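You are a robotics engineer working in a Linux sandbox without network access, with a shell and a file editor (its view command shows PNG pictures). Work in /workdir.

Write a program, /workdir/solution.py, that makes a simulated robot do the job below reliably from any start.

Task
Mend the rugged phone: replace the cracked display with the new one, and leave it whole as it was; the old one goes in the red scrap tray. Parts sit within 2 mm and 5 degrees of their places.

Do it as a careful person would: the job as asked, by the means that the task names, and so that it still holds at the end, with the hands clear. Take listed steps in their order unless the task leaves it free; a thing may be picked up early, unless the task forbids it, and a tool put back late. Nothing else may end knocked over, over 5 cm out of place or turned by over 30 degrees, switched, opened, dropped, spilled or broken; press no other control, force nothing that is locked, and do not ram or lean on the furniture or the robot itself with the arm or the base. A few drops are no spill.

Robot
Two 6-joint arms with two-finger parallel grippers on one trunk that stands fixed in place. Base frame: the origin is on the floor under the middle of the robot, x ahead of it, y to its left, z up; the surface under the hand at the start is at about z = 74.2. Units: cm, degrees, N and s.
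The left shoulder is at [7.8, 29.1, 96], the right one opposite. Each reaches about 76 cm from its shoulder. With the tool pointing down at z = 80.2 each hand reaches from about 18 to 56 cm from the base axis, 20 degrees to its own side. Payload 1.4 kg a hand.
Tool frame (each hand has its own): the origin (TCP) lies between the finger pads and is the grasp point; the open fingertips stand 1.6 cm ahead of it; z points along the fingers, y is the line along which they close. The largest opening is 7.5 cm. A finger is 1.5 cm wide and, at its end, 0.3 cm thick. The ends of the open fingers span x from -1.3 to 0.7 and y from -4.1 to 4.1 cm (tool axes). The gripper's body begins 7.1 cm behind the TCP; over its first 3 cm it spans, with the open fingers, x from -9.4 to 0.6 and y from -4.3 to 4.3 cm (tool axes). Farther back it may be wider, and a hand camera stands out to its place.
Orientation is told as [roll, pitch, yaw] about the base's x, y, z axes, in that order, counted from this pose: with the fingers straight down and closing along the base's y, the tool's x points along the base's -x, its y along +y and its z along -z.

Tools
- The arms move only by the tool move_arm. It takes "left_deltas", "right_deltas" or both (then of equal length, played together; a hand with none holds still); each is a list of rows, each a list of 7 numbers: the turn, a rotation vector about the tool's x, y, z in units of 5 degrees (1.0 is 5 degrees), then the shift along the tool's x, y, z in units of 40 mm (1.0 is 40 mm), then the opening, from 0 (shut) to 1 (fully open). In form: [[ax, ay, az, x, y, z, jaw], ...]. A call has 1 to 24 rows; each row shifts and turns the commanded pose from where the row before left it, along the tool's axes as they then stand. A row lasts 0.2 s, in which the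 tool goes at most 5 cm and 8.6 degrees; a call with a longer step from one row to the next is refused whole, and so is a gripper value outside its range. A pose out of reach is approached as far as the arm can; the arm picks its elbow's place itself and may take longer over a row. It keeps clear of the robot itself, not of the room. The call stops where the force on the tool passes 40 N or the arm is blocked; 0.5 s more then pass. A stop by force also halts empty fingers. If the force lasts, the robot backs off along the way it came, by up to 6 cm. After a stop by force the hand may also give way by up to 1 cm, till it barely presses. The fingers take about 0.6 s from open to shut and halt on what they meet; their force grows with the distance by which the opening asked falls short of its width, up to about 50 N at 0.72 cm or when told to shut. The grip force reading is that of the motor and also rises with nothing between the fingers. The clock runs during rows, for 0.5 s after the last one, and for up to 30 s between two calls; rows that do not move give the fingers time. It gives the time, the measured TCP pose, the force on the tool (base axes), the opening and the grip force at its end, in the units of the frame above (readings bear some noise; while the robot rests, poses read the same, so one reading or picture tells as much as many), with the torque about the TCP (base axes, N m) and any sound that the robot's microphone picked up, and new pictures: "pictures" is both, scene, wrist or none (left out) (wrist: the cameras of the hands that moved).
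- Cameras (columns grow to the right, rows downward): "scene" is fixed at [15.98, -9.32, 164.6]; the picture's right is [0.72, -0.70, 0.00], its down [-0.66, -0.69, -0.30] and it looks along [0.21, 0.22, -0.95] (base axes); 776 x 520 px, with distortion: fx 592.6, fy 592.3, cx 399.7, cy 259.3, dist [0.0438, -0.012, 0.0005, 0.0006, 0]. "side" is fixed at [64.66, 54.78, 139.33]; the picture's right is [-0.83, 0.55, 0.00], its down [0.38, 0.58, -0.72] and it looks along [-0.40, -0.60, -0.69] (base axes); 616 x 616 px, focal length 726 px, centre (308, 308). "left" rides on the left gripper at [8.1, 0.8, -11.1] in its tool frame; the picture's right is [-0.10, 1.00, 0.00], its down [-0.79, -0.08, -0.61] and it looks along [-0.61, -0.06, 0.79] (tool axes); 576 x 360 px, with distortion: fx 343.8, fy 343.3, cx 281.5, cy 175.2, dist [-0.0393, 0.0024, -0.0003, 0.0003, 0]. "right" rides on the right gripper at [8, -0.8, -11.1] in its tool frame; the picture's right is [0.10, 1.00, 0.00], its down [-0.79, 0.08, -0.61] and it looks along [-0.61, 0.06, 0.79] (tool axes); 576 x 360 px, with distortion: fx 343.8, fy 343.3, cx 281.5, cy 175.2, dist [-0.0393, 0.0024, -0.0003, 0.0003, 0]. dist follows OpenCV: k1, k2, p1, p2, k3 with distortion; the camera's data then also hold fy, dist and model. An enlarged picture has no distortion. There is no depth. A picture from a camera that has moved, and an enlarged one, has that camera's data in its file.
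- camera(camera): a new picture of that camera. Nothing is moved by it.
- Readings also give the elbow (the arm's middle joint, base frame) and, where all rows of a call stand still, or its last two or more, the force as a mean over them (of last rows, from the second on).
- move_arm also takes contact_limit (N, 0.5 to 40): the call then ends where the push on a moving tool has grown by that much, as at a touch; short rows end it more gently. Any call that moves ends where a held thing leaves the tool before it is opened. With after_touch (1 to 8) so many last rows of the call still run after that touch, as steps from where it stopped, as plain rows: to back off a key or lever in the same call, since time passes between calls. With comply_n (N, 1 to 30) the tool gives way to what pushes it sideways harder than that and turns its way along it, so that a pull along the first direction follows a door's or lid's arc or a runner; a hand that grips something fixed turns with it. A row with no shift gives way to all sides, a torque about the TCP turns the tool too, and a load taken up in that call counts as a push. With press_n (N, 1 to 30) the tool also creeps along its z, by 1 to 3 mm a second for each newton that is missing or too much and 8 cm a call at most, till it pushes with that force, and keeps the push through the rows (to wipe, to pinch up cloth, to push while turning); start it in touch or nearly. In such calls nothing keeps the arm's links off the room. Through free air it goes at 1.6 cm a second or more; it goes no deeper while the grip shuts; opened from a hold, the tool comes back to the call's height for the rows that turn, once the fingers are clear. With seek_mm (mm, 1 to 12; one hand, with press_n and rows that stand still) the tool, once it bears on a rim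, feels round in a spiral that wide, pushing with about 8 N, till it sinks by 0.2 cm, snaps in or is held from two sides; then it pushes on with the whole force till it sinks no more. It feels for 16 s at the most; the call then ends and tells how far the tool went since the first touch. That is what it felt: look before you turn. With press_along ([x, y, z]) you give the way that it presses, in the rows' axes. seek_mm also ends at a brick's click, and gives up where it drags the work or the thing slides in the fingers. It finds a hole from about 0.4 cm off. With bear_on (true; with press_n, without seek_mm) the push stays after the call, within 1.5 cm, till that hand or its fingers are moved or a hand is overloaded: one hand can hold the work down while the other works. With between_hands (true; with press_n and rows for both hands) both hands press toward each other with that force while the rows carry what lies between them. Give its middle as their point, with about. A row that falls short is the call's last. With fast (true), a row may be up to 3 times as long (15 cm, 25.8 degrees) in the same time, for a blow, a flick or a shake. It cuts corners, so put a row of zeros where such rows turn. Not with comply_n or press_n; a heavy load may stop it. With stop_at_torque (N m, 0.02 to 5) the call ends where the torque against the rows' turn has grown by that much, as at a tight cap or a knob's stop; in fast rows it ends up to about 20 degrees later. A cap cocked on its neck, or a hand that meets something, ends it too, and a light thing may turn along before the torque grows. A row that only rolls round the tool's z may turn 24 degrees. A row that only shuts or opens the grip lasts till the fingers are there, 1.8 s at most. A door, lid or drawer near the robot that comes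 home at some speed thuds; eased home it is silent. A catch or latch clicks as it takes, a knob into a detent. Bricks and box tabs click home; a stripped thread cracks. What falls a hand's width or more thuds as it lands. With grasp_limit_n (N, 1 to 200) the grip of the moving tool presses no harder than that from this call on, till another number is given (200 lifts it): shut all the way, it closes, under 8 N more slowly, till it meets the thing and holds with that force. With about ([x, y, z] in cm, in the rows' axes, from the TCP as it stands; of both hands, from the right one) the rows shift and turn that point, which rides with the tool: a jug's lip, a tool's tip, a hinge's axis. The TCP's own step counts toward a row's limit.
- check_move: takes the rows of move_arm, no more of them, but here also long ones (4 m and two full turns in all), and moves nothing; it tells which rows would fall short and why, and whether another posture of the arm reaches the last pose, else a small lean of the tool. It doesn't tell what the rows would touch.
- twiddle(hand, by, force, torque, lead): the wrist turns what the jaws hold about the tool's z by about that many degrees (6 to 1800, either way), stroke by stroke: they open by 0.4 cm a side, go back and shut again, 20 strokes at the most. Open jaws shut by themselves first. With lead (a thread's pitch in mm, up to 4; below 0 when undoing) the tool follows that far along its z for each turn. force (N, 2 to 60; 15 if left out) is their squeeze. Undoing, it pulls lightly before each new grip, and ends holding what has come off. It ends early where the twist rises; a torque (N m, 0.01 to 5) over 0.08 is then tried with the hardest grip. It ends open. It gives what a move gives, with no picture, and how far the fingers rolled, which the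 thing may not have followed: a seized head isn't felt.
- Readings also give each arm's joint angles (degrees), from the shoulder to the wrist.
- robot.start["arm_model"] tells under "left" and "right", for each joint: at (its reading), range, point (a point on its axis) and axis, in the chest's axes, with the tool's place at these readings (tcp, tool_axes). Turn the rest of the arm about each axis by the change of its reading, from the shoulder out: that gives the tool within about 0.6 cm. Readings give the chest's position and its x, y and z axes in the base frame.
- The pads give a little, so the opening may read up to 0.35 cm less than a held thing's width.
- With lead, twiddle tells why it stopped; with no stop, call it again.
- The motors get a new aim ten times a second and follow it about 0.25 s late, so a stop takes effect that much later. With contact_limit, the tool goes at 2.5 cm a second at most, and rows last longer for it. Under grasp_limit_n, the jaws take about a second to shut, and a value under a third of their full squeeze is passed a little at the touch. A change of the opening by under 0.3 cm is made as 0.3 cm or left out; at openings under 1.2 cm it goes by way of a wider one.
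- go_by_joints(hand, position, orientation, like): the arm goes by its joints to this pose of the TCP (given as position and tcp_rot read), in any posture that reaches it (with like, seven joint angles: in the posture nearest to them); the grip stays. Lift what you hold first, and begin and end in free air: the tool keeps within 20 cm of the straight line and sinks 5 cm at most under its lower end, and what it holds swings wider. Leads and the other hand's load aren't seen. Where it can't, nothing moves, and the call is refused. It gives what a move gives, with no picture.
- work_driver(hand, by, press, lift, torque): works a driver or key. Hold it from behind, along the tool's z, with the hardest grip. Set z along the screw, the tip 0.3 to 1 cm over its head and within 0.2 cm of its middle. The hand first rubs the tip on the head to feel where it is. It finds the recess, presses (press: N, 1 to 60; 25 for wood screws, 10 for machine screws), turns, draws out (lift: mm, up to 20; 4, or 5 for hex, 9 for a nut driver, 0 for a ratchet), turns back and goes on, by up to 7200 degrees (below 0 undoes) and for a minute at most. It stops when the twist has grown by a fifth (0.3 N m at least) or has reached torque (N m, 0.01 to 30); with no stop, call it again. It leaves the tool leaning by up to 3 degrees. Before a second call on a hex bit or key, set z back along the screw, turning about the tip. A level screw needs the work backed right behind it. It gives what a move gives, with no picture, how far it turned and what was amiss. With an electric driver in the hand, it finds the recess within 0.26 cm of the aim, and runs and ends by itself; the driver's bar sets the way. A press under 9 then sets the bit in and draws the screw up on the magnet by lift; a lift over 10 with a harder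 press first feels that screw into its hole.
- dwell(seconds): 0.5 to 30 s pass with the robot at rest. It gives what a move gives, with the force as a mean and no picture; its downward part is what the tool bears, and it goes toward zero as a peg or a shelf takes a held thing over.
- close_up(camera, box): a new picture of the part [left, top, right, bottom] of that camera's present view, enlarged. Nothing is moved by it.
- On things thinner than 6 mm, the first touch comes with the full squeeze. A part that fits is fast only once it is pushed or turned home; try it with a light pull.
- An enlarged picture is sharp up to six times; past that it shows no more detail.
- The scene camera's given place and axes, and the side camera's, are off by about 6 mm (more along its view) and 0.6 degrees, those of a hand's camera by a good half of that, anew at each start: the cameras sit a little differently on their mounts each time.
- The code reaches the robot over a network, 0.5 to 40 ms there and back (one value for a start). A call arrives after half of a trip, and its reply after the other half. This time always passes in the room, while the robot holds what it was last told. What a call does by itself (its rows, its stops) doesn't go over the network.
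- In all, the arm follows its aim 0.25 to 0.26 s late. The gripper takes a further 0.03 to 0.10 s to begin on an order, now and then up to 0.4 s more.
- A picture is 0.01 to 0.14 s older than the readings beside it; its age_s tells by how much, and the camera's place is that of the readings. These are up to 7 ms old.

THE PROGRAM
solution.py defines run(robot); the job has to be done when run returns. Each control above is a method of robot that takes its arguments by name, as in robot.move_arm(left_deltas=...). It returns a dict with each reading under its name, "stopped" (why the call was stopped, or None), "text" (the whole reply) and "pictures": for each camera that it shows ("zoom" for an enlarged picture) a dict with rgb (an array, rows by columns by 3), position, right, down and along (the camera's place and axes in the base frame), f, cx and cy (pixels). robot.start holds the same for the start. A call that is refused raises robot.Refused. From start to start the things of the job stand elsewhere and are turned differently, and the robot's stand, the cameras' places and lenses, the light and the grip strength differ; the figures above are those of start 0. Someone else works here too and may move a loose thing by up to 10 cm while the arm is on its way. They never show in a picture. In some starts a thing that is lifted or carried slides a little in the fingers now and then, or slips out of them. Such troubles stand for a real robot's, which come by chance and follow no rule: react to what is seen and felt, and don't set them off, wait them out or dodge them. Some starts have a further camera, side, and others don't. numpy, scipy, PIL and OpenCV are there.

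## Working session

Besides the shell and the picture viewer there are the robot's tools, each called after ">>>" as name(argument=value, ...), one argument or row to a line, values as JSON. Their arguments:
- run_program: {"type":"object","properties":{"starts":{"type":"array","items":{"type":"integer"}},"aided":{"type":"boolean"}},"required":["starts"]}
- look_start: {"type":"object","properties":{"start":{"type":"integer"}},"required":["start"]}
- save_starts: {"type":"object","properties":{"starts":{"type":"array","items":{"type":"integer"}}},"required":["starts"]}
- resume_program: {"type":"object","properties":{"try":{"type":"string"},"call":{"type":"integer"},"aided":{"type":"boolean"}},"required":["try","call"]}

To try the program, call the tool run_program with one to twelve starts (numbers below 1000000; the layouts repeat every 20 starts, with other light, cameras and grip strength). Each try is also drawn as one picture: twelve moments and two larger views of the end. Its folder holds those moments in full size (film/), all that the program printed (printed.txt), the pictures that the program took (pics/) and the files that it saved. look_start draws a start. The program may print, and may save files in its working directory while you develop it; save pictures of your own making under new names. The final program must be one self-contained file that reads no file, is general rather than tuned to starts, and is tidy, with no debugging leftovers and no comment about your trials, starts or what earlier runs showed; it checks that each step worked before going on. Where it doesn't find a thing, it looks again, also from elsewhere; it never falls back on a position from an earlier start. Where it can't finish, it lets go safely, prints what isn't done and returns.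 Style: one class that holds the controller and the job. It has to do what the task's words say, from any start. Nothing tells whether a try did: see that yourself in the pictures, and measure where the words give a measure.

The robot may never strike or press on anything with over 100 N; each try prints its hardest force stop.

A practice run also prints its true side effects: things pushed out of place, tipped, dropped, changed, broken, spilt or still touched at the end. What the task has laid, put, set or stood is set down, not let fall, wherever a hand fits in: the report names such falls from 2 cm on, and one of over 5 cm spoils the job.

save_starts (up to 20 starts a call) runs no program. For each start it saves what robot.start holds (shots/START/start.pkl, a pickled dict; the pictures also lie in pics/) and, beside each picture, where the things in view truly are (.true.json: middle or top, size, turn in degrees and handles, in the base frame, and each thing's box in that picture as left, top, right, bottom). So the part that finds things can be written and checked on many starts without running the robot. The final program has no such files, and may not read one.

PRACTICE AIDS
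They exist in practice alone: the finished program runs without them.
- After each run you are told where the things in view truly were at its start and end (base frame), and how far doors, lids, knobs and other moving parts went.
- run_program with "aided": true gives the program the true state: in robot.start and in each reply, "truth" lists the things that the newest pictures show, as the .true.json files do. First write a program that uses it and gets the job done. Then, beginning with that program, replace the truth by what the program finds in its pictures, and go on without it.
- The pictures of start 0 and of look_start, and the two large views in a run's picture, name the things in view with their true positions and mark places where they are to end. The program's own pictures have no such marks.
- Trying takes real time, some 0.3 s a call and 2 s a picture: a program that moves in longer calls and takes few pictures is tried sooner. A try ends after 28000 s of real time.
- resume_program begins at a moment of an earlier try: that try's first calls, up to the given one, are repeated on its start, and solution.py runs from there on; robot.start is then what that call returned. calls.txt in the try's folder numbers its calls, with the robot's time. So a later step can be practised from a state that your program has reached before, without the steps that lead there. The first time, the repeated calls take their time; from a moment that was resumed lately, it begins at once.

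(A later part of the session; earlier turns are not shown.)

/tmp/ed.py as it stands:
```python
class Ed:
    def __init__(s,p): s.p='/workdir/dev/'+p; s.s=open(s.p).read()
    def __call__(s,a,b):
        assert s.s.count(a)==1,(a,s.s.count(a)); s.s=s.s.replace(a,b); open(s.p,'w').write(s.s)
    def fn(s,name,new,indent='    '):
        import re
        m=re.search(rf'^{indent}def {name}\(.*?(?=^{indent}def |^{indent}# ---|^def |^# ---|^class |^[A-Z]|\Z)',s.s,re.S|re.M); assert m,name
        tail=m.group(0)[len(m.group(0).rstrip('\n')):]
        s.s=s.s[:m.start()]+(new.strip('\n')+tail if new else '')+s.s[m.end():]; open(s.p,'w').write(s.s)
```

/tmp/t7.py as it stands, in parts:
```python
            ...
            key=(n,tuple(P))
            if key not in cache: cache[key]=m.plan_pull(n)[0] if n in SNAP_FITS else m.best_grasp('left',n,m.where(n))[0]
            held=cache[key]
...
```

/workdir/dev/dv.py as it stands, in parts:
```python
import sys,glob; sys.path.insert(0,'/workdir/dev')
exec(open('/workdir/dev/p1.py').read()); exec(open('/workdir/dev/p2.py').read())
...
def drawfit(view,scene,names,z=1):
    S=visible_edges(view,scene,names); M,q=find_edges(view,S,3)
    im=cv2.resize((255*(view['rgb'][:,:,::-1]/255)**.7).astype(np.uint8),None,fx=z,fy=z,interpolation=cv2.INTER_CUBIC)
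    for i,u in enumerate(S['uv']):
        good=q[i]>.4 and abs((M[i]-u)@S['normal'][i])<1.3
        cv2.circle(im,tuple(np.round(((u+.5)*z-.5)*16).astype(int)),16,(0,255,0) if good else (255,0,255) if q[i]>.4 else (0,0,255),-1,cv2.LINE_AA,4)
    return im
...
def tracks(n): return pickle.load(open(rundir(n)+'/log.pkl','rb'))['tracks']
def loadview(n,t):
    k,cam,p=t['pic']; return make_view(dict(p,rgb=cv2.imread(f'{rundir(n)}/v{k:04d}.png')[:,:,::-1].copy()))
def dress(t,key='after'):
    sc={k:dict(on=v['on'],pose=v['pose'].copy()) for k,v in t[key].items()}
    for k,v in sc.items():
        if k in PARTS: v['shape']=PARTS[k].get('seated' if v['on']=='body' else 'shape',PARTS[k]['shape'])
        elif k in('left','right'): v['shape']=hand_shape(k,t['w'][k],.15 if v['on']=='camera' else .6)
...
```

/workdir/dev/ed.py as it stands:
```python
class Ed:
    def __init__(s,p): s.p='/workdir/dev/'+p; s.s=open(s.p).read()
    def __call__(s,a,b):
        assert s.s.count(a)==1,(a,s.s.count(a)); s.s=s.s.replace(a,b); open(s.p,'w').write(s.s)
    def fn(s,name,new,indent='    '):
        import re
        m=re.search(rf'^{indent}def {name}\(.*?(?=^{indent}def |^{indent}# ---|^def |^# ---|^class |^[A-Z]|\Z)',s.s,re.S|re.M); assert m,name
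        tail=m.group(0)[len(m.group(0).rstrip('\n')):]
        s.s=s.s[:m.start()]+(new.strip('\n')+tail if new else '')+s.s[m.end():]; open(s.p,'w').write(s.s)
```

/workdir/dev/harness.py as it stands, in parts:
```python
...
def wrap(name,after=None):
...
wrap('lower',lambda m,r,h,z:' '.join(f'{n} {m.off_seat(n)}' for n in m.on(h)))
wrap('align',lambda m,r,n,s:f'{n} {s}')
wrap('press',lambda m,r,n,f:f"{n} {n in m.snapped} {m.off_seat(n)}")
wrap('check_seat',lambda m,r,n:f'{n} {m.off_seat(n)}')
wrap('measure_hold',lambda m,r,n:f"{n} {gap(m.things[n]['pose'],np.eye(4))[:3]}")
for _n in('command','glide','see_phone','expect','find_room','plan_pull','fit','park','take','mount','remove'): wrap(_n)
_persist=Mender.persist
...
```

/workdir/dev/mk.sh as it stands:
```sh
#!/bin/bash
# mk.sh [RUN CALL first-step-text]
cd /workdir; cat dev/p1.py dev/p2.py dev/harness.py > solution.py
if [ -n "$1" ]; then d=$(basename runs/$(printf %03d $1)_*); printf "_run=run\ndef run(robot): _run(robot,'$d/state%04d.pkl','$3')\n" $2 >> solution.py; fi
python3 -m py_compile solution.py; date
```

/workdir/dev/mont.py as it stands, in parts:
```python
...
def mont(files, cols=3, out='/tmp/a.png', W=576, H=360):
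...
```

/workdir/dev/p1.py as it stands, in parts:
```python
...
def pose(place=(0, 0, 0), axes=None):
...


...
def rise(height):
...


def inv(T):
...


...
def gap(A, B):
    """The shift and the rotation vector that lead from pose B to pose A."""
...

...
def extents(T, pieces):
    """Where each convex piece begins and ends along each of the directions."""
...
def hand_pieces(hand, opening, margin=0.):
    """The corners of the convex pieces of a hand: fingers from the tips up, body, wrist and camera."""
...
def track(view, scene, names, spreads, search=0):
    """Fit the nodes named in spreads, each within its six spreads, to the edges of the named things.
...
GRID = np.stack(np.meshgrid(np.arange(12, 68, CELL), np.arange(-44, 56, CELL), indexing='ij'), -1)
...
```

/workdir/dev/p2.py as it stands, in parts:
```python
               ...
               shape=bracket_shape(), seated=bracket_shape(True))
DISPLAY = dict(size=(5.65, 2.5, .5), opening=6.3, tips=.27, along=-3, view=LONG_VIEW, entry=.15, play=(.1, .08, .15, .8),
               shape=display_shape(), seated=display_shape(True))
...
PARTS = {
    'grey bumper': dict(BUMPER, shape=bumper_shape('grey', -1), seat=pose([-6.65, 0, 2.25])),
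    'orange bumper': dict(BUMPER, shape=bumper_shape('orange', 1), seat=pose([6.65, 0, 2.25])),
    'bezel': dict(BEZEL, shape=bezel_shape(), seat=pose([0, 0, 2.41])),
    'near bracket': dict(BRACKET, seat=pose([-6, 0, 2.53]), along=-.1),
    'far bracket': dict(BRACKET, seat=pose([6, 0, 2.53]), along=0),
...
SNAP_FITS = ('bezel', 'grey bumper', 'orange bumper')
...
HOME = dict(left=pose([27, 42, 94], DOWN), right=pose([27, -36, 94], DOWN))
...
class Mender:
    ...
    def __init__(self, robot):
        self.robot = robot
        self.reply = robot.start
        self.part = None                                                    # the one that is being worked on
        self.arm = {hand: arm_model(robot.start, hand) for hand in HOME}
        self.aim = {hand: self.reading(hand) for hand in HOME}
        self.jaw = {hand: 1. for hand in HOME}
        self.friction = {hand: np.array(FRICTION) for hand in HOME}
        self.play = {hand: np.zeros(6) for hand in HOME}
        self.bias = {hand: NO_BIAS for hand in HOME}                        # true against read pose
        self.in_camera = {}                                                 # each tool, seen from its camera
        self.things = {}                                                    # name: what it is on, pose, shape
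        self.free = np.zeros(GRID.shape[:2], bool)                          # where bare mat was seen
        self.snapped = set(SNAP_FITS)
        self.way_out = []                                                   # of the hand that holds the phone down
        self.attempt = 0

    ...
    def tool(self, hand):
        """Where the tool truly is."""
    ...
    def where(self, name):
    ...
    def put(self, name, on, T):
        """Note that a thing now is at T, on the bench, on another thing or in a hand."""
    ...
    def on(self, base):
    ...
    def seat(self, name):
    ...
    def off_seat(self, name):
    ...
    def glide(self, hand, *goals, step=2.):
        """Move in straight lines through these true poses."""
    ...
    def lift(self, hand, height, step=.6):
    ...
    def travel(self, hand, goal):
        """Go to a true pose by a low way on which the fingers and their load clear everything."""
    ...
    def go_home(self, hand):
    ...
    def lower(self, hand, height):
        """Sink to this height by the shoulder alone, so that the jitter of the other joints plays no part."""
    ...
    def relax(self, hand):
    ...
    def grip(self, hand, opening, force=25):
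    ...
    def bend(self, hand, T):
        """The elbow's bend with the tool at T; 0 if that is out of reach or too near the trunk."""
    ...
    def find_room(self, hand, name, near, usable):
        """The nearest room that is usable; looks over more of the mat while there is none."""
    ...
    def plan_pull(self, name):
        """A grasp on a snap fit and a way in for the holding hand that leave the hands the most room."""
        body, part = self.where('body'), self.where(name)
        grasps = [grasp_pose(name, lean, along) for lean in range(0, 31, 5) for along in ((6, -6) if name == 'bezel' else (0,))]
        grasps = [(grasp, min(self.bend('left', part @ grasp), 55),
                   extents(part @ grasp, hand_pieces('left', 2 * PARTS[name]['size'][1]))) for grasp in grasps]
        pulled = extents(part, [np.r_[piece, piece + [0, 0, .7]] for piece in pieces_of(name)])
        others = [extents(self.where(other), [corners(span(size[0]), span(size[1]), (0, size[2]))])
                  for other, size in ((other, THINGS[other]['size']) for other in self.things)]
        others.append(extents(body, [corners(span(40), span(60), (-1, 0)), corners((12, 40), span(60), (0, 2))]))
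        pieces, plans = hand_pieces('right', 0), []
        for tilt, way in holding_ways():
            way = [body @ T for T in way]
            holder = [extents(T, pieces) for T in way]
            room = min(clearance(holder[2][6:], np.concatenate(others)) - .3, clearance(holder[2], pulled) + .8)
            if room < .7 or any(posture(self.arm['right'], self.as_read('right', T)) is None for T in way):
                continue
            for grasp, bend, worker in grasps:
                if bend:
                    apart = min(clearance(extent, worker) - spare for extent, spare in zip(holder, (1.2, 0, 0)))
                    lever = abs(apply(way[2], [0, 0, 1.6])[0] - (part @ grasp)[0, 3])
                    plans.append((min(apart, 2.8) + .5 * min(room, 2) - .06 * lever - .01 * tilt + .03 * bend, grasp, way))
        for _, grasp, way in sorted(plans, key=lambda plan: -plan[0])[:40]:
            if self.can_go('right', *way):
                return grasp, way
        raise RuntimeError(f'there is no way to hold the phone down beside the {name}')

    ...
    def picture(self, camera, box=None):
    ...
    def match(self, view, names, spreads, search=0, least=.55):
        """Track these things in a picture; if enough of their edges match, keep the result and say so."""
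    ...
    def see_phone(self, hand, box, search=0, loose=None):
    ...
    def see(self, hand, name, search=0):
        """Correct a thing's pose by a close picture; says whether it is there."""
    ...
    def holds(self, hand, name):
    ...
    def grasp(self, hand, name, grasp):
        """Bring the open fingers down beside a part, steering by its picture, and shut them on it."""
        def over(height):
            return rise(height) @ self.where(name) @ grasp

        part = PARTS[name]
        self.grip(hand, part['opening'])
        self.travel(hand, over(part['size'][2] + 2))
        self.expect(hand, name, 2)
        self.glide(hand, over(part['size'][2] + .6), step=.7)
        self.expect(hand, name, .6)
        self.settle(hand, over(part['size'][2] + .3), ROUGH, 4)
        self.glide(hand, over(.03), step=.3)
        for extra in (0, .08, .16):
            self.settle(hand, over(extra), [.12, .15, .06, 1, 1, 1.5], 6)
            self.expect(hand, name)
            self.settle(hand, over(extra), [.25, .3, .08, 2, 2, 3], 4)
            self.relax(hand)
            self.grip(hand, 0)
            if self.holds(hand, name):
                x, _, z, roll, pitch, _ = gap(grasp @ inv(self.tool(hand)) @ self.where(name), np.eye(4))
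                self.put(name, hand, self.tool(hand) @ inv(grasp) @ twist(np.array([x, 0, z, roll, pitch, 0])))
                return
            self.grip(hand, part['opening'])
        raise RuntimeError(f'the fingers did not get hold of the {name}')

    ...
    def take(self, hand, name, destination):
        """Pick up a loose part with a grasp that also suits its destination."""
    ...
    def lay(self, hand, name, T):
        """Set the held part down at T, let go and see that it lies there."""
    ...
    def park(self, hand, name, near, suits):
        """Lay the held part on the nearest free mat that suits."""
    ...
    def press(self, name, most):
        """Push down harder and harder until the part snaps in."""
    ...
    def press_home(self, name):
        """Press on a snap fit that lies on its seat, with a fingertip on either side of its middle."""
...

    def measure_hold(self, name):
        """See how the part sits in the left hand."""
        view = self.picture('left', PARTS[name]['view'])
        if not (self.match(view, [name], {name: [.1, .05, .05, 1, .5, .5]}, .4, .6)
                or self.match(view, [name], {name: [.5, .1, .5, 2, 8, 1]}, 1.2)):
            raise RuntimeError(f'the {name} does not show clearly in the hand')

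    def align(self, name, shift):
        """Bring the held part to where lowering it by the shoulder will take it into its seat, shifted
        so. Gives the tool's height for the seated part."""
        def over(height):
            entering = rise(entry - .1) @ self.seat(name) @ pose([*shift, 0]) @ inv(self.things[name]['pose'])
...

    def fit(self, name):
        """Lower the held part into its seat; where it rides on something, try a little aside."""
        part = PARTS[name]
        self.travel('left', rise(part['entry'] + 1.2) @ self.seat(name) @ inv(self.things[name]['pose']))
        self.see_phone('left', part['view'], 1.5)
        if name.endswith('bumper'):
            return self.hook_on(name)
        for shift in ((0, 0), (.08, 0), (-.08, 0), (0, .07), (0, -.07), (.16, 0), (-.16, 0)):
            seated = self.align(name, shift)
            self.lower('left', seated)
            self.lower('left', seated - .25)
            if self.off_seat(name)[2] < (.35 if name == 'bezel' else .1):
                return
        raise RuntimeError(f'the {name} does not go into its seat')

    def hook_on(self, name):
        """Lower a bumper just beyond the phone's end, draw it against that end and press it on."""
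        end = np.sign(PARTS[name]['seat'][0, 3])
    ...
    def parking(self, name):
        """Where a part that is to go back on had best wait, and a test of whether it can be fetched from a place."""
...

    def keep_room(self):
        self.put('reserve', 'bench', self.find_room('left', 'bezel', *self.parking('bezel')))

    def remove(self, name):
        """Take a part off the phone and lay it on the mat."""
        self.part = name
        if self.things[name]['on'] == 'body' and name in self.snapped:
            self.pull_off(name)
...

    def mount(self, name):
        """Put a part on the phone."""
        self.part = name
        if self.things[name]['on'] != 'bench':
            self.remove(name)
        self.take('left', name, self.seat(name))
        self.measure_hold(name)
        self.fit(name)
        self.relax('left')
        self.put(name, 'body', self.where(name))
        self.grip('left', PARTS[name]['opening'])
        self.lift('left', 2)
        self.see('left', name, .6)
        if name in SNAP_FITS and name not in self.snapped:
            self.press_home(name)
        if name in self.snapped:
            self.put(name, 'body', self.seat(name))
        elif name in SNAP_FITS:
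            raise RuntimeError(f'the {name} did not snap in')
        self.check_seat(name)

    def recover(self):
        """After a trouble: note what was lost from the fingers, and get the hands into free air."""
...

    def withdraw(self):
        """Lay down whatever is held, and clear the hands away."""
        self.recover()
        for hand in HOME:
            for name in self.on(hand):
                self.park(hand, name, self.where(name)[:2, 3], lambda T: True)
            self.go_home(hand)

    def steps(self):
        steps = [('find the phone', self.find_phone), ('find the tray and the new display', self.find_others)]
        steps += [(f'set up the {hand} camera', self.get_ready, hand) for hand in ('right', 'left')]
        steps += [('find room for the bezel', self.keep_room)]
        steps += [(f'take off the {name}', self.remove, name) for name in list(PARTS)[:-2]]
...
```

```bash
cd /workdir; cat runs/036_start15/dev.txt | cut -c1-220; cat runs/034_start15/dev.txt | cut -c1-200 | head -150
```

```text
[179] ===== scrap cracked display t=232
[183]    see r fixt:167/0.68 body:352/0.63 crac:53/0.21 slack[-0.88 -0.09 -0.77  4.59  1.05  1.58] crack[-0.02  0.01 -0.   -0.   -0.05 -0.13]
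[183]    see r crac:41/0.17
[183]    see r crac:65/0.58 crack[ 0.2  -0.32  0.06 -1.72  1.36  0.14]
[185]    see r fixt:106/0.66 body:417/0.48 crac:122/0.48 slack[-0.07 -0.01 -0.14 -0.1   0.18 -0.29] crack[ 0.    0.05  0.    0.04 -0.   -0.22]
[185]    see r fixt:106/0.66 body:417/0.48 crac:122/0.48 slack[-0.07 -0.01 -0.14 -0.1   0.18 -0.29] crack[ 0.    0.05  0.    0.04 -0.   -0.22]
[185] TROUBLE in see_phone the phone does not look as expected to the right hand
[190]    see r fixt:188/0.61 body:327/0.42 crac:130/0.42 slack[-0.22  0.14 -0.15 -0.61 -0.57 -0.44] crack[-0.04  0.03  0.   -0.02 -0.04 -0.17]
[190]    see r fixt:188/0.61 body:327/0.42 crac:130/0.42 slack[-0.22  0.14 -0.15 -0.61 -0.57 -0.44] crack[-0.04  0.03  0.   -0.02 -0.04 -0.17]
[190] TROUBLE in see_phone the phone does not look as expected to the right hand
[195]    see r fixt:152/0.51 body:423/0.60 crac:129/0.44 slack[ 0.58 -0.01  0.03 -0.41  2.35 -1.13] crack[ 0.1  -0.04 -0.   -0.03  0.11 -1.06]
[195]    see r crac:129/0.44
[197]    see r fixt:107/0.82 body:424/0.45 crac:130/0.42 slack[ 0.17 -0.02 -0.13  0.22 -2.25  0.82] crack[ 0.02  0.08 -0.01 -0.05 -0.05  0.77]
[197]    see r fixt:107/0.82 body:424/0.45 crac:130/0.42 slack[ 0.17 -0.02 -0.13  0.22 -2.25  0.82] crack[ 0.02  0.08 -0.01 -0.05 -0.05  0.77]
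[197] TROUBLE in see_phone the phone does not look as expected to the right hand
[202]    see r fixt:147/0.64 body:462/0.62 crac:128/0.45 slack[ 0.33  0.1  -0.1   0.08 -1.4   0.24] crack[0.18 0.04 0.02 0.01 0.22 0.29]
[202]    see r crac:128/0.45
[204]    see r fixt:119/0.92 body:453/0.66 crac:110/0.41 slack[ 0.56 -0.06 -0.09  0.22 -0.92  0.29] crack[ 0.29  0.07  0.04 -0.04  0.4   0.36]
[204]    see r crac:107/0.42
[209]    see r fixt:114/0.95 body:384/0.74 crac:95/0.45 slack[ 0.07 -0.04  0.03 -0.05 -0.07 -0.11] crack[ 0.06  0.03  0.01  0.02  0.06 -0.04]
[209]    see r crac:95/0.45
[211]   grip w=0.0
[219]    see r fixt:119/0.81 body:412/0.90 crac:100/0.46 slack[-0.08 -0.08  0.04 -1.2  -0.19  0.21] crack[-0.05 -0.   -0.01  0.02 -0.1  -0.04]
[219]    see r crac:100/0.47
[225]   grip w=0.0
[228]    see r fixt:116/0.80 body:418/0.87 crac:108/0.55 slack[-0.08 -0.14  0.    0.03 -0.09  0.09] crack[-0.13 -0.01 -0.03  0.   -0.21  0.09]
[228]    see r crac:108/0.54
[230]   grip w=0.0
[231] TROUBLE in grasp the fingers did not get hold of the cracked display
[236]    see r fixt:152/0.84 body:384/0.80 crac:129/0.47 slack[ 0.24 -0.12  0.1   0.13  0.72  0.05] crack[-0.02 -0.02 -0.01 -0.03 -0.17  0.15]
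[236]    see r crac:129/0.47
[238]    see r fixt:123/0.77 body:426/0.84 crac:128/0.47 slack[-0.14  0.17 -0.12 -0.4  -0.74  0.15] crack[ 0.01 -0.01 -0.01 -0.04 -0.02  0.01]
[238]    see r crac:128/0.47
[244]    see r fixt:93/0.74 body:383/0.85 crac:117/0.48 slack[ 0.06  0.1  -0.04  0.1   0.09 -0.3 ] crack[ 0.01  0.   -0.01 -0.02 -0.05 -0.08]
[244]    see r crac:116/0.48
[246]   grip w=4.9
[246]   grasp cracked display w=4.9 lean 5 held [-0.04  0.   -0.   -0.07  0.2   0.  ]
[250]    see r tray:69/0.97 tray[ 0.    0.74 -0.5  -0.06  0.61 -0.13]
[257]    see r crac:191/0.98 crack[-0.49  0.04  0.04 -0.08  0.5   0.79]
[257]   lay cracked display [ 38.22 -17.29  74.1    0.47] -> [ 37.21 -17.42  74.14   1.32]
[259] =====  new display t=324
[262]    see l new:155/0.99 new d[ 0.16 -0.06 -0.06  0.52 -0.52 -0.07]
[264]    see l new:124/0.99 new d[ 0.05  0.02 -0.01  0.03 -0.09 -0.22]
[268]    see l new:118/0.99 new d[-0.07  0.03  0.04  0.03 -0.01  0.13]
[270]   grip w=4.9
[270]   grasp new display w=4.9 lean 0 held [ 0.    0.    0.06 -0.16 -0.34 -0.  ]
[272]    see l new:71/0.99 new d[ 0.01 -0.01 -0.    0.05 -0.02 -0.2 ]
[272]   measure_hold new display [-2.96 -0.01  1.81]
[274]    see l fixt:121/0.96 body:190/0.94 slack[ 0.    0.17 -0.11 -0.64 -0.06 -0.05]
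[283]    see l fixt:112/0.96 body:188/0.97 slack[-0.05  0.   -0.02  0.28 -0.2  -0.08]
[283]   align new display (0, 0)
[284]   lower new display [-0.05  0.01  0.16 -0.02 -0.18 -0.25]
[285]   lower new display [-0.16  0.09 -0.02  0.06  0.04 -0.25]
[289]    see l fixt:129/0.93 body:386/0.93 new:46/0.89 slack[-0.03 -0.   -0.04  0.12 -0.03 -0.08] new d[ 0.01  0.    0.01  0.07  0.06 -0.09]
[289]    see l new:45/0.93
[290]    see l fixt:130/0.93 body:394/0.95 new:64/0.92 slack[-0.02 -0.01  0.01  0.09 -0.04 -0.02] new d[ 0.    0.01  0.    0.1  -0.02  0.06]
[290]    see l new:59/0.88
[290] TROUBLE in check_seat the new display does not sit in its seat
[295]    see l fixt:149/0.91 body:491/0.95 new:101/0.89 slack[ 0.1  -0.    0.13 -0.17  0.13  0.12] new d[-0.    0.04  0.01  0.18 -0.02  0.6 ]
[295]    see l new:92/0.90
[297]    see l fixt:121/0.94 body:436/0.94 new:80/0.93 slack[ 0.    0.01 -0.05 -0.01 -0.09  0.07] new d[ 0.    0.    0.    0.24 -0.05  0.14]
[297]    see l new:75/0.95
[301]    see l fixt:111/0.95 body:396/0.93 new:76/0.89 slack[-0.04 -0.04 -0.05  0.11  0.06 -0.11] new d[-0.01 -0.03  0.    0.11  0.01 -0.39]
[301]    see l new:75/0.89
[303]   grip w=4.9
[303]   grasp new display w=4.9 lean 0 held [ 0.06  0.    0.09  0.22 -0.21 -0.  ]
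[324] TROUBLE in find_room there is no room on the mat
[344] TROUBLE in find_room there is no room on the mat
[364] TROUBLE in find_room there is no room on the mat
[384] TROUBLE in find_room there is no room on the mat
[404] TROUBLE in find_room there is no room on the mat
[404] ===== withdraw t=546
[422] TROUBLE in find_room there is no room on the mat
[444] TROUBLE in find_room there is no room on the mat
[464] TROUBLE in find_room there is no room on the mat
[486] TROUBLE in find_room there is no room on the mat
[506] TROUBLE in find_room there is no room on the mat
[528] TROUBLE in find_room there is no room on the mat
[0] ===== find_phone t=0
[4]    see s fixt:222/0.81 grey:59/1.00 oran:69/0.61 beze:228/0.99 far:4/1.00 fixtu[-0.19 -0.06  0.36 -0.09  0.28  0.74]
[4]   seek fixture [37.71  4.68 74.2   0.74]
[4] ===== find_others t=4
[6]    see s tray:235/0.94 tray[ 0.85 -1.03 -2.09 -0.57  0.75  0.6 ]
[6]   seek tray [ 38.23 -18.03  74.2    0.6 ]
[8]    see s new:160/0.99 new d[ 0.35 -0.31 -0.36  1.06 -1.88 -1.39]
[8]   seek new display [38.35 17.12 75.3  28.59]
[8] ===== get_ready right t=4
[12]   calibrate right [-0.17 -0.54 13.61]
[13] ===== get_ready left t=16
[16]   calibrate left [-0.24 -0.45 13.51]
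[18]    see l fixt:110/0.99 grey:44/0.98 oran:70/0.94 beze:282/0.98 near:11/0.00 far:8/0.75 crac:22/0.91 slack[-0.23  0.19  0.05 -0.93  1.74  1.6 ]
[18] =====  grey bumper t=23
[22]    see l fixt:201/1.00 body:11/0.00 grey:67/1.00 beze:188/0.99 slack[-0.21  0.01  0.13  0.51 -1.04  0.19]
[22]    see l grey:67/1.00
[24]    see l fixt:187/0.99 body:12/0.00 grey:75/0.99 beze:133/0.98 slack[ 0.03 -0.    0.07 -0.14  0.21 -0.12]
[24]    see l grey:75/0.99
[30]    see l fixt:126/0.99 body:11/0.00 grey:69/0.99 beze:64/0.98 slack[ 0.04  0.03 -0.01  0.03 -0.16  0.15]
[30]    see l grey:69/0.99
[32]   grip w=6.55
[32]   grasp grey bumper w=6.55 lean 15 held [-0.09  0.   -0.    0.26 -0.1  -0.  ]
[33]   grip w=0.0
[35]    see r fixt:78/0.97 body:30/0.93 oran:58/0.97 beze:179/1.00 crac:32/1.00 slack[-0.66 -0.02 -0.64 -1.45  0.77  2.79]
[37]    see r fixt:58/0.98 body:36/0.94 oran:11/0.55 beze:123/1.00 crac:29/0.79 slack[ 0.01 -0.18  0.04  0.67 -0.08  0.09]
[40] HEARD pop
[40]   hold_down tip [2.38 0.66 2.75] want [2.7  0.6  2.95] F [0.0, -1.5, 13.9]
[45]    see l fixt:207/0.99 body:57/0.81 oran:1/0.00 beze:245/1.00 slack[-0.06 -0.04 -0.05  0.17 -0.01 -0.08]
[55]    see l grey:75/0.93 grey [ 0.02 -0.04  0.02  0.01 -0.   -0.08]
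[55]   lay grey bumper [32.   24.   74.2   0.74] -> [31.32 24.16 74.22  0.63]
[55] =====  orange bumper t=75
[58]    see l fixt:67/1.00 oran:44/1.00 beze:109/0.95 slack[ 0.29 -0.16 -0.17 -0.14  1.26 -0.23]
[58]    see l oran:44/1.00
[60]    see l fixt:69/1.00 oran:72/1.00 beze:134/0.98 far:1/0.00 slack[-0.17 -0.1  -0.    0.14 -0.42  0.01]
[60]    see l oran:72/1.00
[65]    see l fixt:50/1.00 oran:66/1.00 beze:136/0.98 slack[ 0.01 -0.01 -0.06  0.07 -0.13  0.  ]
[65]    see l oran:66/1.00
[68]   grip w=6.55
[68]   grasp orange bumper w=6.55 lean 0 held [ 0.2   0.    0.05  0.43 -0.92 -0.  ]
[69]   grip w=0.0
[71]    see r fixt:111/0.99 body:38/0.92 beze:275/0.98 crac:42/1.00 slack[ 0.32  1.06  0.76 -1.19 -2.36 -0.85]
[73]    see r fixt:47/0.98 body:44/0.91 beze:139/0.99 crac:25/1.00 slack[ 0.05 -0.13  0.02 -0.09 -0.83  0.19]
[77]   hold_down tip [0.23 1.06 2.9 ] want [-0.    0.6   2.95] F [0.3, 0.4, 8.4]
[78] HEARD pop
[84]    see l fixt:62/1.00 beze:150/0.91 slack[-0.02  0.1  -0.05  0.07 -0.23 -0.09]
[93]    see l oran:76/1.00 orang[ 0.01 -0.01 -0.15 -0.03  0.1  -0.52]
[93]   lay orange bumper [36.   26.   74.2   0.74] -> [35.63 25.97 74.05  0.2 ]
[93] =====  bezel t=131
[97]    see l fixt:111/1.00 beze:168/0.97 far:11/0.00 slack[ 0.08  0.05  0.13 -0.45  0.54  0.08]
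[97]    see l beze:168/0.97
[99]    see l fixt:104/1.00 beze:176/0.98 far:11/0.00 slack[-0.06 -0.    0.08  0.06 -0.36 -0.01]
[99]    see l beze:176/0.98
[106]    see l fixt:89/0.99 beze:198/0.97 slack[ 0.05 -0.08 -0.07  0.19 -0.09 -0.01]
[106]    see l beze:198/0.97
[108]   grip w=5.94
[108]   grasp bezel w=5.94 lean 0 held [-0.13  0.    0.05 -0.3   0.32 -0.  ]
[109]   grip w=0.0
[111]    see r fixt:77/0.96 body:58/0.90 crac:14/0.50 slack[ 0.61 -0.71 -0.43 -0.35  2.98 -3.13]
[113]    see r fixt:76/0.91 body:93/0.89 crac:49/0.96 slack[-0.24  0.16  0.11 -0.45  1.22 -0.38]
[116]   hold_down tip [-2.24  0.81  2.92] want [-2.74  0.59  2.95] F [-2.5, -1.0, 13.5]
[117] HEARD pop
[122]    see l fixt:55/1.00 body:3/0.00 crac:51/0.90 slack[-0.13  0.03 -0.16  0.76  0.15  0.05]
[132]    see l beze:202/0.99 bezel[ 0.07  0.02 -0.02  0.66 -0.29  0.09]
[132]   lay bezel [31.   -6.   74.2   0.74] -> [31.13 -6.02 74.18  0.85]
[132] =====  near bracket t=183
[136]    see l fixt:150/0.95 body:225/0.94 near:87/0.47 crac:39/0.77 slack[-0.07  0.16  0.14 -0.77 -0.68 -0.09] near [-0.15  0.01 -0.02  0.   -0.05 -0.05]
[136]    see l near:86/0.47
[138]    see l fixt:137/0.99 body:179/0.94 near:87/0.45 crac:34/0.85 slack[ 0.19  0.01  0.07 -0.27  0.03  0.19] near [-0.02 -0.01 -0.    0.01  0.   -0.03]
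[138]    see l near:87/0.46
[143]    see l fixt:127/0.98 body:124/0.92 near:88/0.45 crac:31/0.87 slack[ 0.01 -0.02 -0.04  0.01 -0.17  0.04] near [-0.   -0.01 -0.02  0.04  0.01  0.01]
[143]    see l near:88/0.45
[145]   grip w=4.28
[145]   grasp near bracket w=4.28 lean 0 held [-0.07  0.   -0.03  0.01  0.26  0.  ]
[156]    see l near:110/1.00 near [ 0.21 -0.11 -0.1  -0.01  0.03  0.05]
[156]   lay near bracket [28.   15.   74.2   0.74] -> [27.78 15.12 74.1   0.66]
[156] =====  far bracket t=207
[159]    see l fixt:133/0.96 body:203/0.89 far:110/0.60 crac:62/0.65 slack[ 0.07 -0.2   0.05 -0.03  0.65 -0.08] far b[-0.06  0.05 -0.    0.01 -0.14 -0.03]
[159]    see l far:110/0.60
[161]    see l fixt:108/0.99 body:206/0.97 far:81/0.46 crac:50/0.34 slack[-0.06 -0.04  0.01  0.2  -0.13  0.07] far b[ 0.03  0.    0.01 -0.05 -0.    0.2 ]
[161]    see l far:81/0.46
[166]    see l fixt:88/0.99 body:184/0.95 far:84/0.52 crac:50/0.58 slack[-0.    0.03  0.03  0.09  0.24 -0.07] far b[ 0.   -0.01 -0.01  0.05 -0.05 -0.13]
[166]    see l far:88/0.56
[168]   grip w=4.28
[168]   grasp far bracket w=4.28 lean 5 held [-0.09  0.   -0.11 -0.03  0.25  0.  ]
[179]    see l far:110/1.00 far b[ 0.11 -0.18 -0.02 -0.01 -0.01  0.08]
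[179]   lay far bracket [45.   27.   74.2   0.74] -> [45.03 26.83 74.18  0.66]
[179] =====  cracked display t=232
[183]    see l fixt:164/0.95 body:470/0.87 crac:86/0.58 slack[ 0.01  0.19 -0.11 -0.35 -0.35 -0.31] crack[ 0.05 -0.01  0.    0.08 -0.22  0.01]
[183]    see l crac:77/0.60
[185]    see l fixt:133/0.95 body:352/0.92 crac:44/0.66 slack[-0.1   0.08  0.04  0.12  0.18  0.09] crack[ 0.   -0.   -0.01  0.01 -0.06  0.1 ]
[185]    see l crac:65/0.74
[192]    see l fixt:117/0.96 body:486/0.88 crac:95/0.71 slack[ 0.02 -0.07 -0.04  0.16 -0.17 -0.11] crack[-0.02 -0.03  0.05 -0.16 -0.09 -0.19]
[192]    see l crac:114/0.75
[196]   grip w=4.9
[196]   grasp cracked display w=4.9 lean 0 held [-0.05  0.   -0.04  0.08 -0.38 -0.  ]
[205] REACH as the arm can: row 8 (row 8: joint 4 at its end (1 is at the shoulder); short by 0.7 cm and 0.0 degrees)
right_position: [28.52, -36.99, 93.41]
right
[207] TROUBLE in command a pose was out of reach of the left arm
[216] REACH as the arm can: row 8 (row 8: joint 4 at its end (1 is at the shoulder); short by 0.8 cm and 0.0 degrees)
right_position: [28.58, -36.96, 93.42]
right
[218] TROUBLE in command a pose was out of reach of the left arm
[227] REACH as the arm can: row 8 (row 8: joint 4 at its end (1 is at the shoulder); short by 0.8 cm and 0.0 degrees)
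right_position: [28.61, -37.02, 93.46]
right
[229] TROUBLE in command a pose was out of reach of the left arm
[238] REACH as the arm can: row 8 (row 8: joint 4 at its end (1 is at the shoulder); short by 0.8 cm and 0.0 degrees)
right_position: [28.64, -36.99, 93.49]
right
[240] TROUBLE in command a pose was out of reach of the left arm
[249] REACH as the arm can: row 8 (row 8: joint 4 at its end (1 is at the shoulder); short by 0.8 cm and 0.0 degrees)
right_position: [28.65, -36.99, 93.54]
right
[251] TROUBLE in command a pose was out of reach of the left arm
[260] REACH as the arm can: row 8 (row 8: joint 4 at its end (1 is at the shoulder); short by 0.7 cm and 0.0 degrees)
right_position: [28.66, -36.97, 93.54]
right
[262] TROUBLE in command a pose was out of reach of the left arm
[262] ===== withdraw t=370
[271] REACH as the arm can: row 8 (row 8: joint 4 at its end (1 is at the shoulder); short by 0.8 cm and 0.0 degrees)
right_position: [28.7, -37.02, 93.58]
right_
[273] TROUBLE in command a pose was out of reach of the left arm
[284] REACH as the arm can: row 8 (row 8: joint 4 at its end (1 is at the shoulder); short by 0.8 cm and 0.0 degrees)
right_position: [28.73, -37.09, 93.62]
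right
[286] TROUBLE in command a pose was out of reach of the left arm
[297] REACH as the arm can: row 8 (row 8: joint 4 at its end (1 is at the shoulder); short by 0.8 cm and 0.0 degrees)
right_position: [28.74, -37.11, 93.64]
right
[299] TROUBLE in command a pose was out of reach of the left arm
[310] REACH as the arm can: row 8 (row 8: joint 4 at its end (1 is at the shoulder); short by 0.8 cm and 0.0 degrees)
right_position: [28.75, -37.07, 93.64]
right
[312] TROUBLE in command a pose was out of reach of the left arm
[323] REACH as the arm can: row 8 (row 8: joint 4 at its end (1 is at the shoulder); short by 0.8 cm and 0.0 degrees)
right_position: [28.76, -37.07, 93.67]
right
[325] TROUBLE in command a pose was out of reach of the left arm
[336] REACH as the arm can: row 8 (row 8: joint 4 at its end (1 is at the shoulder); short by 0.8 cm and 0.0 degrees)
right_position: [28.83, -37.08, 93.74]
right
[338] TROUBLE in command a pose was out of reach of the left arm
```

```bash
cd /workdir; cat > /tmp/t8.py <<'EOF'
import sys; sys.path.insert(0,'/workdir/dev')
from dv import *
import time
n=int(sys.argv[1]); calls=[int(c) for c in sys.argv[3:]]; s=float(sys.argv[2])
T=tracks(n); ims=[]
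for c in calls:
    t=[t for t in T if t['pic'][0]==c][0]; v=loadview(n,t); sc=dress(t,'before'); t0=time.time(); r=track(v,sc,t['names'],t['spreads'],s)
    print(c,t['search'],{a[:6]:(int(b[0]),round(float(b[1]),2)) for a,b in r.items() if b[0]},*[(a,gap(inv(t['before'][a]['pose'])@sc[a]['pose'],np.eye(4))) for a in t['spreads'] if a!='body'],round(time.time()-t0,1))
    im=drawfit(v,sc,t['names'],1); cv2.putText(im,str(c),(3,12),0,.45,(0,255,255),1); ims.append(im)
mont(ims,3,W=576,H=360)
EOF
rm -f /tmp/a.png; python3 /tmp/t8.py 36 2 183 185 190 195 197 202
```

```text
183 70 {'fixtur': (135, 0.96), 'body': (417, 0.92), 'cracke': (60, 0.65)} ('slack', array([ 0.72, -0.04, -0.8 ,  4.57,  1.12,  1.57])) ('cracked display', array([ 0.03,  0.04,  0.01,  0.01, -0.03,  0.23])) 0.3
185 20 {'fixtur': (98, 0.92), 'body': (377, 0.72), 'cracke': (118, 0.55)} ('slack', array([ 1.53, -0.01, -0.11, -0.06,  0.22, -0.29])) ('cracked display', array([-0.18,  0.05, -0.02, -0.02, -0.19, -0.22])) 1.1
190 70 {'fixtur': (163, 0.9), 'body': (334, 0.69), 'cracke': (121, 0.57)} ('slack', array([ 1.37,  0.15, -0.21, -0.56, -0.44, -0.44])) ('cracked display', array([-0.19,  0.03, -0.02,  0.04, -0.25, -0.2 ])) 1.3
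195 70 {'fixtur': (144, 0.9), 'body': (344, 0.74), 'cracke': (117, 0.53)} ('slack', array([ 1.56, -0.02, -0.13, -0.21, -0.06, -0.5 ])) ('cracked display', array([-0.18,  0.04, -0.02,  0.04, -0.18, -0.19])) 1.2
197 20 {'fixtur': (111, 0.91), 'body': (402, 0.68), 'cracke': (146, 0.61)} ('slack', array([ 0.94, -0.03, -0.15,  0.19, -2.24,  0.81])) ('cracked display', array([-0.27,  0.08, -0.03,  0.04, -0.42,  0.8 ])) 1.2
202 70 {'fixtur': (147, 0.9), 'body': (436, 0.75), 'cracke': (130, 0.47)} ('slack', array([ 0.84,  0.08, -0.2 ,  0.09, -2.86,  0.62])) ('cracked display', array([ 0.29,  0.09,  0.03, -0.01,  0.37,  0.77])) 1.2
```

View /tmp/a.png

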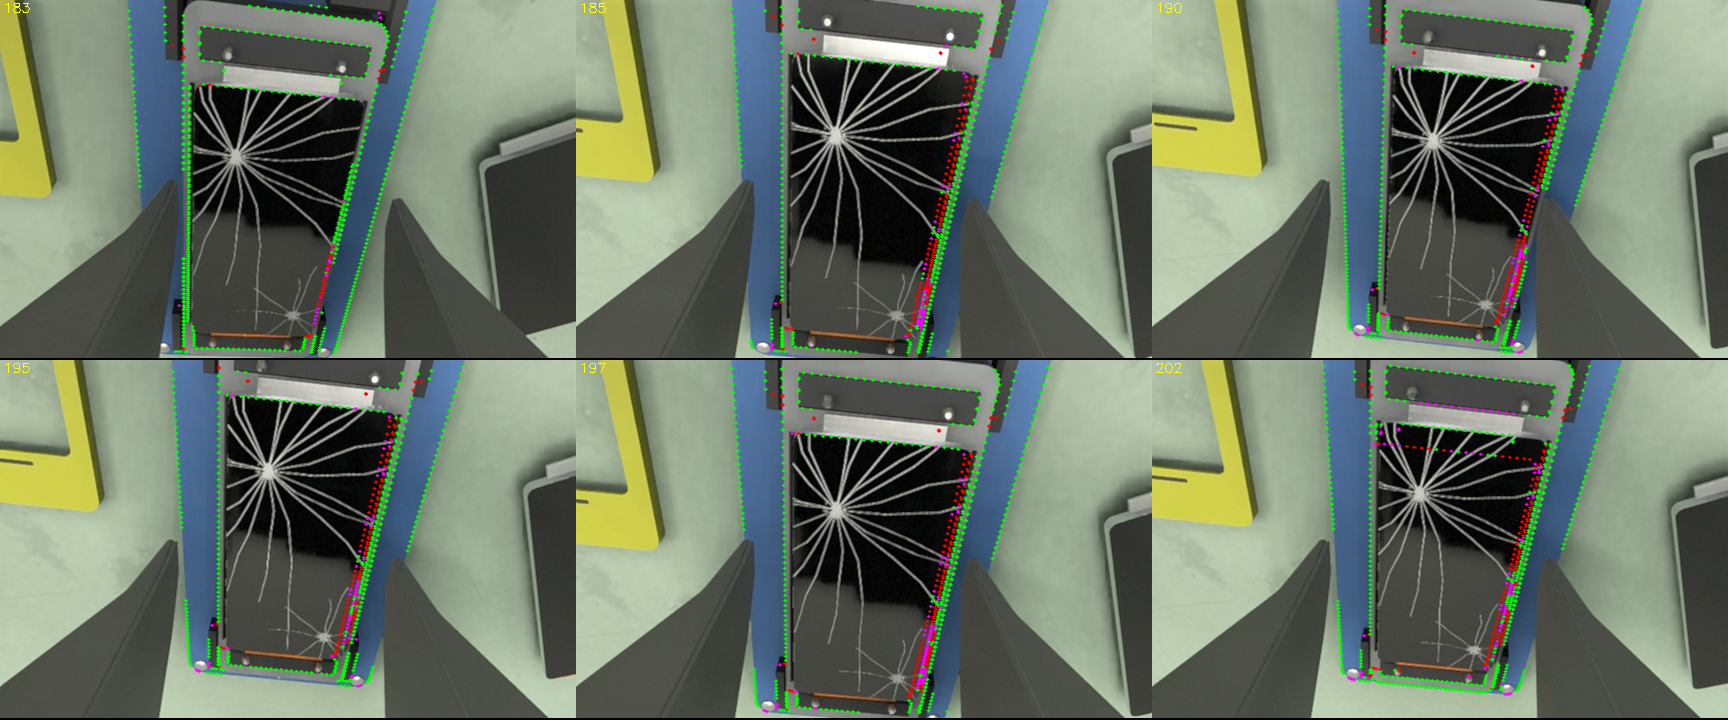

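```bash
cd /workdir/dev; cat > /tmp/e1.py <<'EOF'
from ed import Ed
e=Ed('p2.py')
e("""        self.free = np.zeros(GRID.shape[:2], bool)                          # where bare mat was seen
""","""        self.free = np.zeros(GRID.shape[:2], bool)                          # where bare mat was seen
        self.spot = {}                                                      # where each part last lay on the bench
""")
e("""        grasps = [(grasp, min(self.bend('left', part @ grasp), 55),
                   extents(part @ grasp, hand_pieces('left', 2 * PARTS[name]['size'][1]))) for grasp in grasps]
""","""        if name == 'bezel' and 'reserve' in self.things:
            grasps = [grasp for grasp in grasps if self.bend('left', self.where('reserve') @ grasp) > 42] or grasps
        grasps = [(grasp, min(self.bend('left', part @ grasp), 55),
                   extents(part @ grasp, hand_pieces('left', 2 * PARTS[name]['size'][1]))) for grasp in grasps]
""")
e.fn('keep_room',"""
    def keep_room(self):
        grasp, _ = self.plan_pull('bezel')
        near, suits = self.parking('bezel')
        room = self.find_room('left', 'bezel', near, lambda T: suits(T) and self.bend('left', T @ grasp) > 45)
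        self.put('reserve', 'bench', room)
""")
e("""            if self.holds(hand, name):
                x, _, z""","""            if self.holds(hand, name):
                if self.things[name]['on'] == 'bench':
                    self.spot[name] = self.where(name)
                x, _, z""")
e.fn('measure_hold','''
    def measure_hold(self, name):
        """See how the part sits in the left hand, over the bare place that it came from."""
        above = rise(1.3) @ self.spot[name] @ inv(self.things[name]['pose'])
        if np.linalg.norm(gap(above, self.tool('left'))[:3]) > 2:
            self.travel('left', above)
        view = self.picture('left', PARTS[name]['view'])
        if not (self.match(view, [name], {name: [.1, .05, .05, 1, .5, .5]}, .4, .6)
                or self.match(view, [name], {name: [.5, .1, .5, 2, 8, 1]}, 1.2)):
            raise RuntimeError(f'the {name} does not show clearly in the hand')
''')
e.fn('fit','''
    def fit(self, name):
        """Bring the held part into its seat; where it rides on something, try a little aside."""
        part = PARTS[name]
        self.travel('left', rise(part['entry'] + 1.2) @ self.seat(name) @ inv(self.things[name]['pose']))
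        self.see_phone('left', part['view'], 1.5)
        for shift in ((0, 0), (0, 0), (.07, 0), (-.07, 0), (0, .06), (0, -.06), (.14, 0), (-.14, 0)):
            if (self.hook_on if name.endswith('bumper') else self.set_in)(name, np.array(shift)):
                return
        raise RuntimeError(f'the {name} does not go into its seat')

    def set_in(self, name, shift):
        """Lower a part until it rests, and see whether that is in its seat."""
        self.lower('left', self.align(name, shift) - .3)
        self.see_phone('left', PARTS[name]['view'])
        return self.sits(name)
''')
e.fn('hook_on','''
    def hook_on(self, name, shift):
        """Lower a bumper just beyond the phone's end, draw it against that end and press it on."""
        end = np.sign(PARTS[name]['seat'][0, 3])
        self.grip('left', 0, 50)
        self.lower('left', self.align(name, shift + [.15 * end, 0]) + .6)
        for height in (.35, -.1):
            self.glide('left', self.seat(name) @ pose([-.2 * end, 0, height]) @ inv(self.things[name]['pose']), step=.2)
        self.press(name, 28)
        return name in self.snapped
''')
e.fn('check_seat','''
    def sits(self, name):
        return (np.abs(self.off_seat(name)[[0, 1, 2, 5]]) < np.array(PARTS[name]['play']) * (1 + self.attempt / 5)).all()

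    def check_seat(self, name):
        if not (self.see('left', name, .8) and self.sits(name)):
            raise RuntimeError(f'the {name} does not sit in its seat')
''')
e.fn('mount','''
    def mount(self, name):
        """Put a part on the phone."""
        self.part = name
        if name not in self.snapped:
            self.take('left', name, self.seat(name))
            self.measure_hold(name)
            self.fit(name)
            self.relax('left')
            self.put(name, 'body', self.where(name))
            self.grip('left', PARTS[name]['opening'])
            self.lift('left', 2)
        if name in SNAP_FITS and name not in self.snapped:
            self.check_seat(name)
            self.press_home(name)
        if name in self.snapped:
            self.put(name, 'body', self.seat(name))
        elif name in SNAP_FITS:
            raise RuntimeError(f'the {name} did not snap in')
        self.check_seat(name)
''')
e.fn('withdraw','''
    def withdraw(self):
        """Lay down whatever is held, if need be where it came from, and clear the hands away."""
        self.recover()
        for hand in HOME:
            for name in self.on(hand):
                if name in self.spot or self.attempt > 1:
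                    self.lay(hand, name, self.spot.get(name, self.seat(name)))
                else:
                    self.park(hand, name, self.where(name)[:2, 3], lambda T: True)
            self.go_home(hand)
''')
e("play=(.1, .08, .15, .8)","play=(.08, .07, .12, .8)")
h=Ed('harness.py')
h("wrap('align',","wrap('sits',lambda m,r,n:f'{n} {r} {m.off_seat(n)}')\nwrap('align',")
h("wrap('check_seat',lambda m,r,n:f'{n} {m.off_seat(n)}')\n","")
h("'plan_pull','fit',","'plan_pull','check_seat','fit',")
EOF
PYTHONPATH=. python3 /tmp/e1.py; cd ..; sed -i 's/if key not in cache: cache\[key\]=/if key not in cache or n=="bezel": cache[key]=/' /tmp/t7.py; dev/mk.sh 34 179 "lay the cracked"; (timeout 560 python3 /tmp/t7.py 2 10 11 14 17 7 12 13 > /tmp/t7.out 2>&1 &)
```

```text
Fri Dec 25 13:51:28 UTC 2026
```

>>> resume_program(
  try="034_start15",
  call=179,
)

```text
start 15: the program ran to its end; ended at 550 s after 325 calls; force stops 0; side effects: none; picture: runs/040_start15/film.png
truly, at the start (base frame, cm): rugged phone body middle [38.0, 4.5, 76.3], turned -90.0 degrees; new display middle [38.8, 16.9, 75.5], turned -63.0 degrees; phone bezel middle [38.0, 4.5, 77.0], turned -90.0 degrees; orange bumper middle [44.6, 4.5, 77.1], turned -90.0 degrees; grey bumper middle [31.4, 4.5, 77.1], turned -90.0 degrees; cracked display middle [38.0, 4.5, 76.8], turned -90.0 degrees; scrap top [38.0, -18.0, 74.6], turned -90.0 degrees; red scrap tray middle [38.0, -18.0, 75.4], turned -90.0 degrees; purple cloth middle [36.8, -43.2, 75.5], its own corners [[40.0, -36.5, 74.2], [33.7, -41.9, 74.1], [31.2, -53.6, 74.1], [47.6, -42.1, 74.1]], 25% lying open; screen rest middle [38.8, 16.9, 74.7], turned -66.0 degrees; leaflet middle [69.7, 0.6, 87.5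], turned -88.0 degrees
truly, at the end (base frame, cm): rugged phone body middle [38.0, 4.5, 76.3], turned -90.0 degrees; new display middle [38.0, 4.5, 76.8], turned -90.0 degrees; display bracket middle [44.0, 4.5, 76.9], turned -90.0 degrees; display bracket middle [32.0, 4.5, 76.9], turned -90.0 degrees; phone bezel middle [38.0, 4.5, 77.0], turned -90.0 degrees; orange bumper middle [44.7, 4.5, 77.1], turned -91.0 degrees; grey bumper middle [31.4, 4.5, 77.1], turned -90.0 degrees; cracked display middle [38.6, -18.0, 74.8], turned -90.0 degrees; scrap top [38.0, -18.0, 74.6], turned -90.0 degrees; purple cloth middle [36.8, -43.2, 75.5], its own corners [[40.0, -36.5, 74.2], [33.7, -41.9, 74.1], [31.2, -53.6, 74.1], [47.6, -42.1, 74.1]], 25% lying open; red scrap tray middle [38.0, -18.0, 75.4], turned -90.0 degrees; screen rest middle [38.8, 16.9, 74.7], turned -66.0 degrees
179 cracked display ok ; 211 new display ok ; 238 far bracket ok ; 275 near bracket ok ; 324 bezel ok ; 421 orange bumper ok ; 462 grey bumper ok ; 499 ok ; The phone is mended.
calls 504 t 549.8
```

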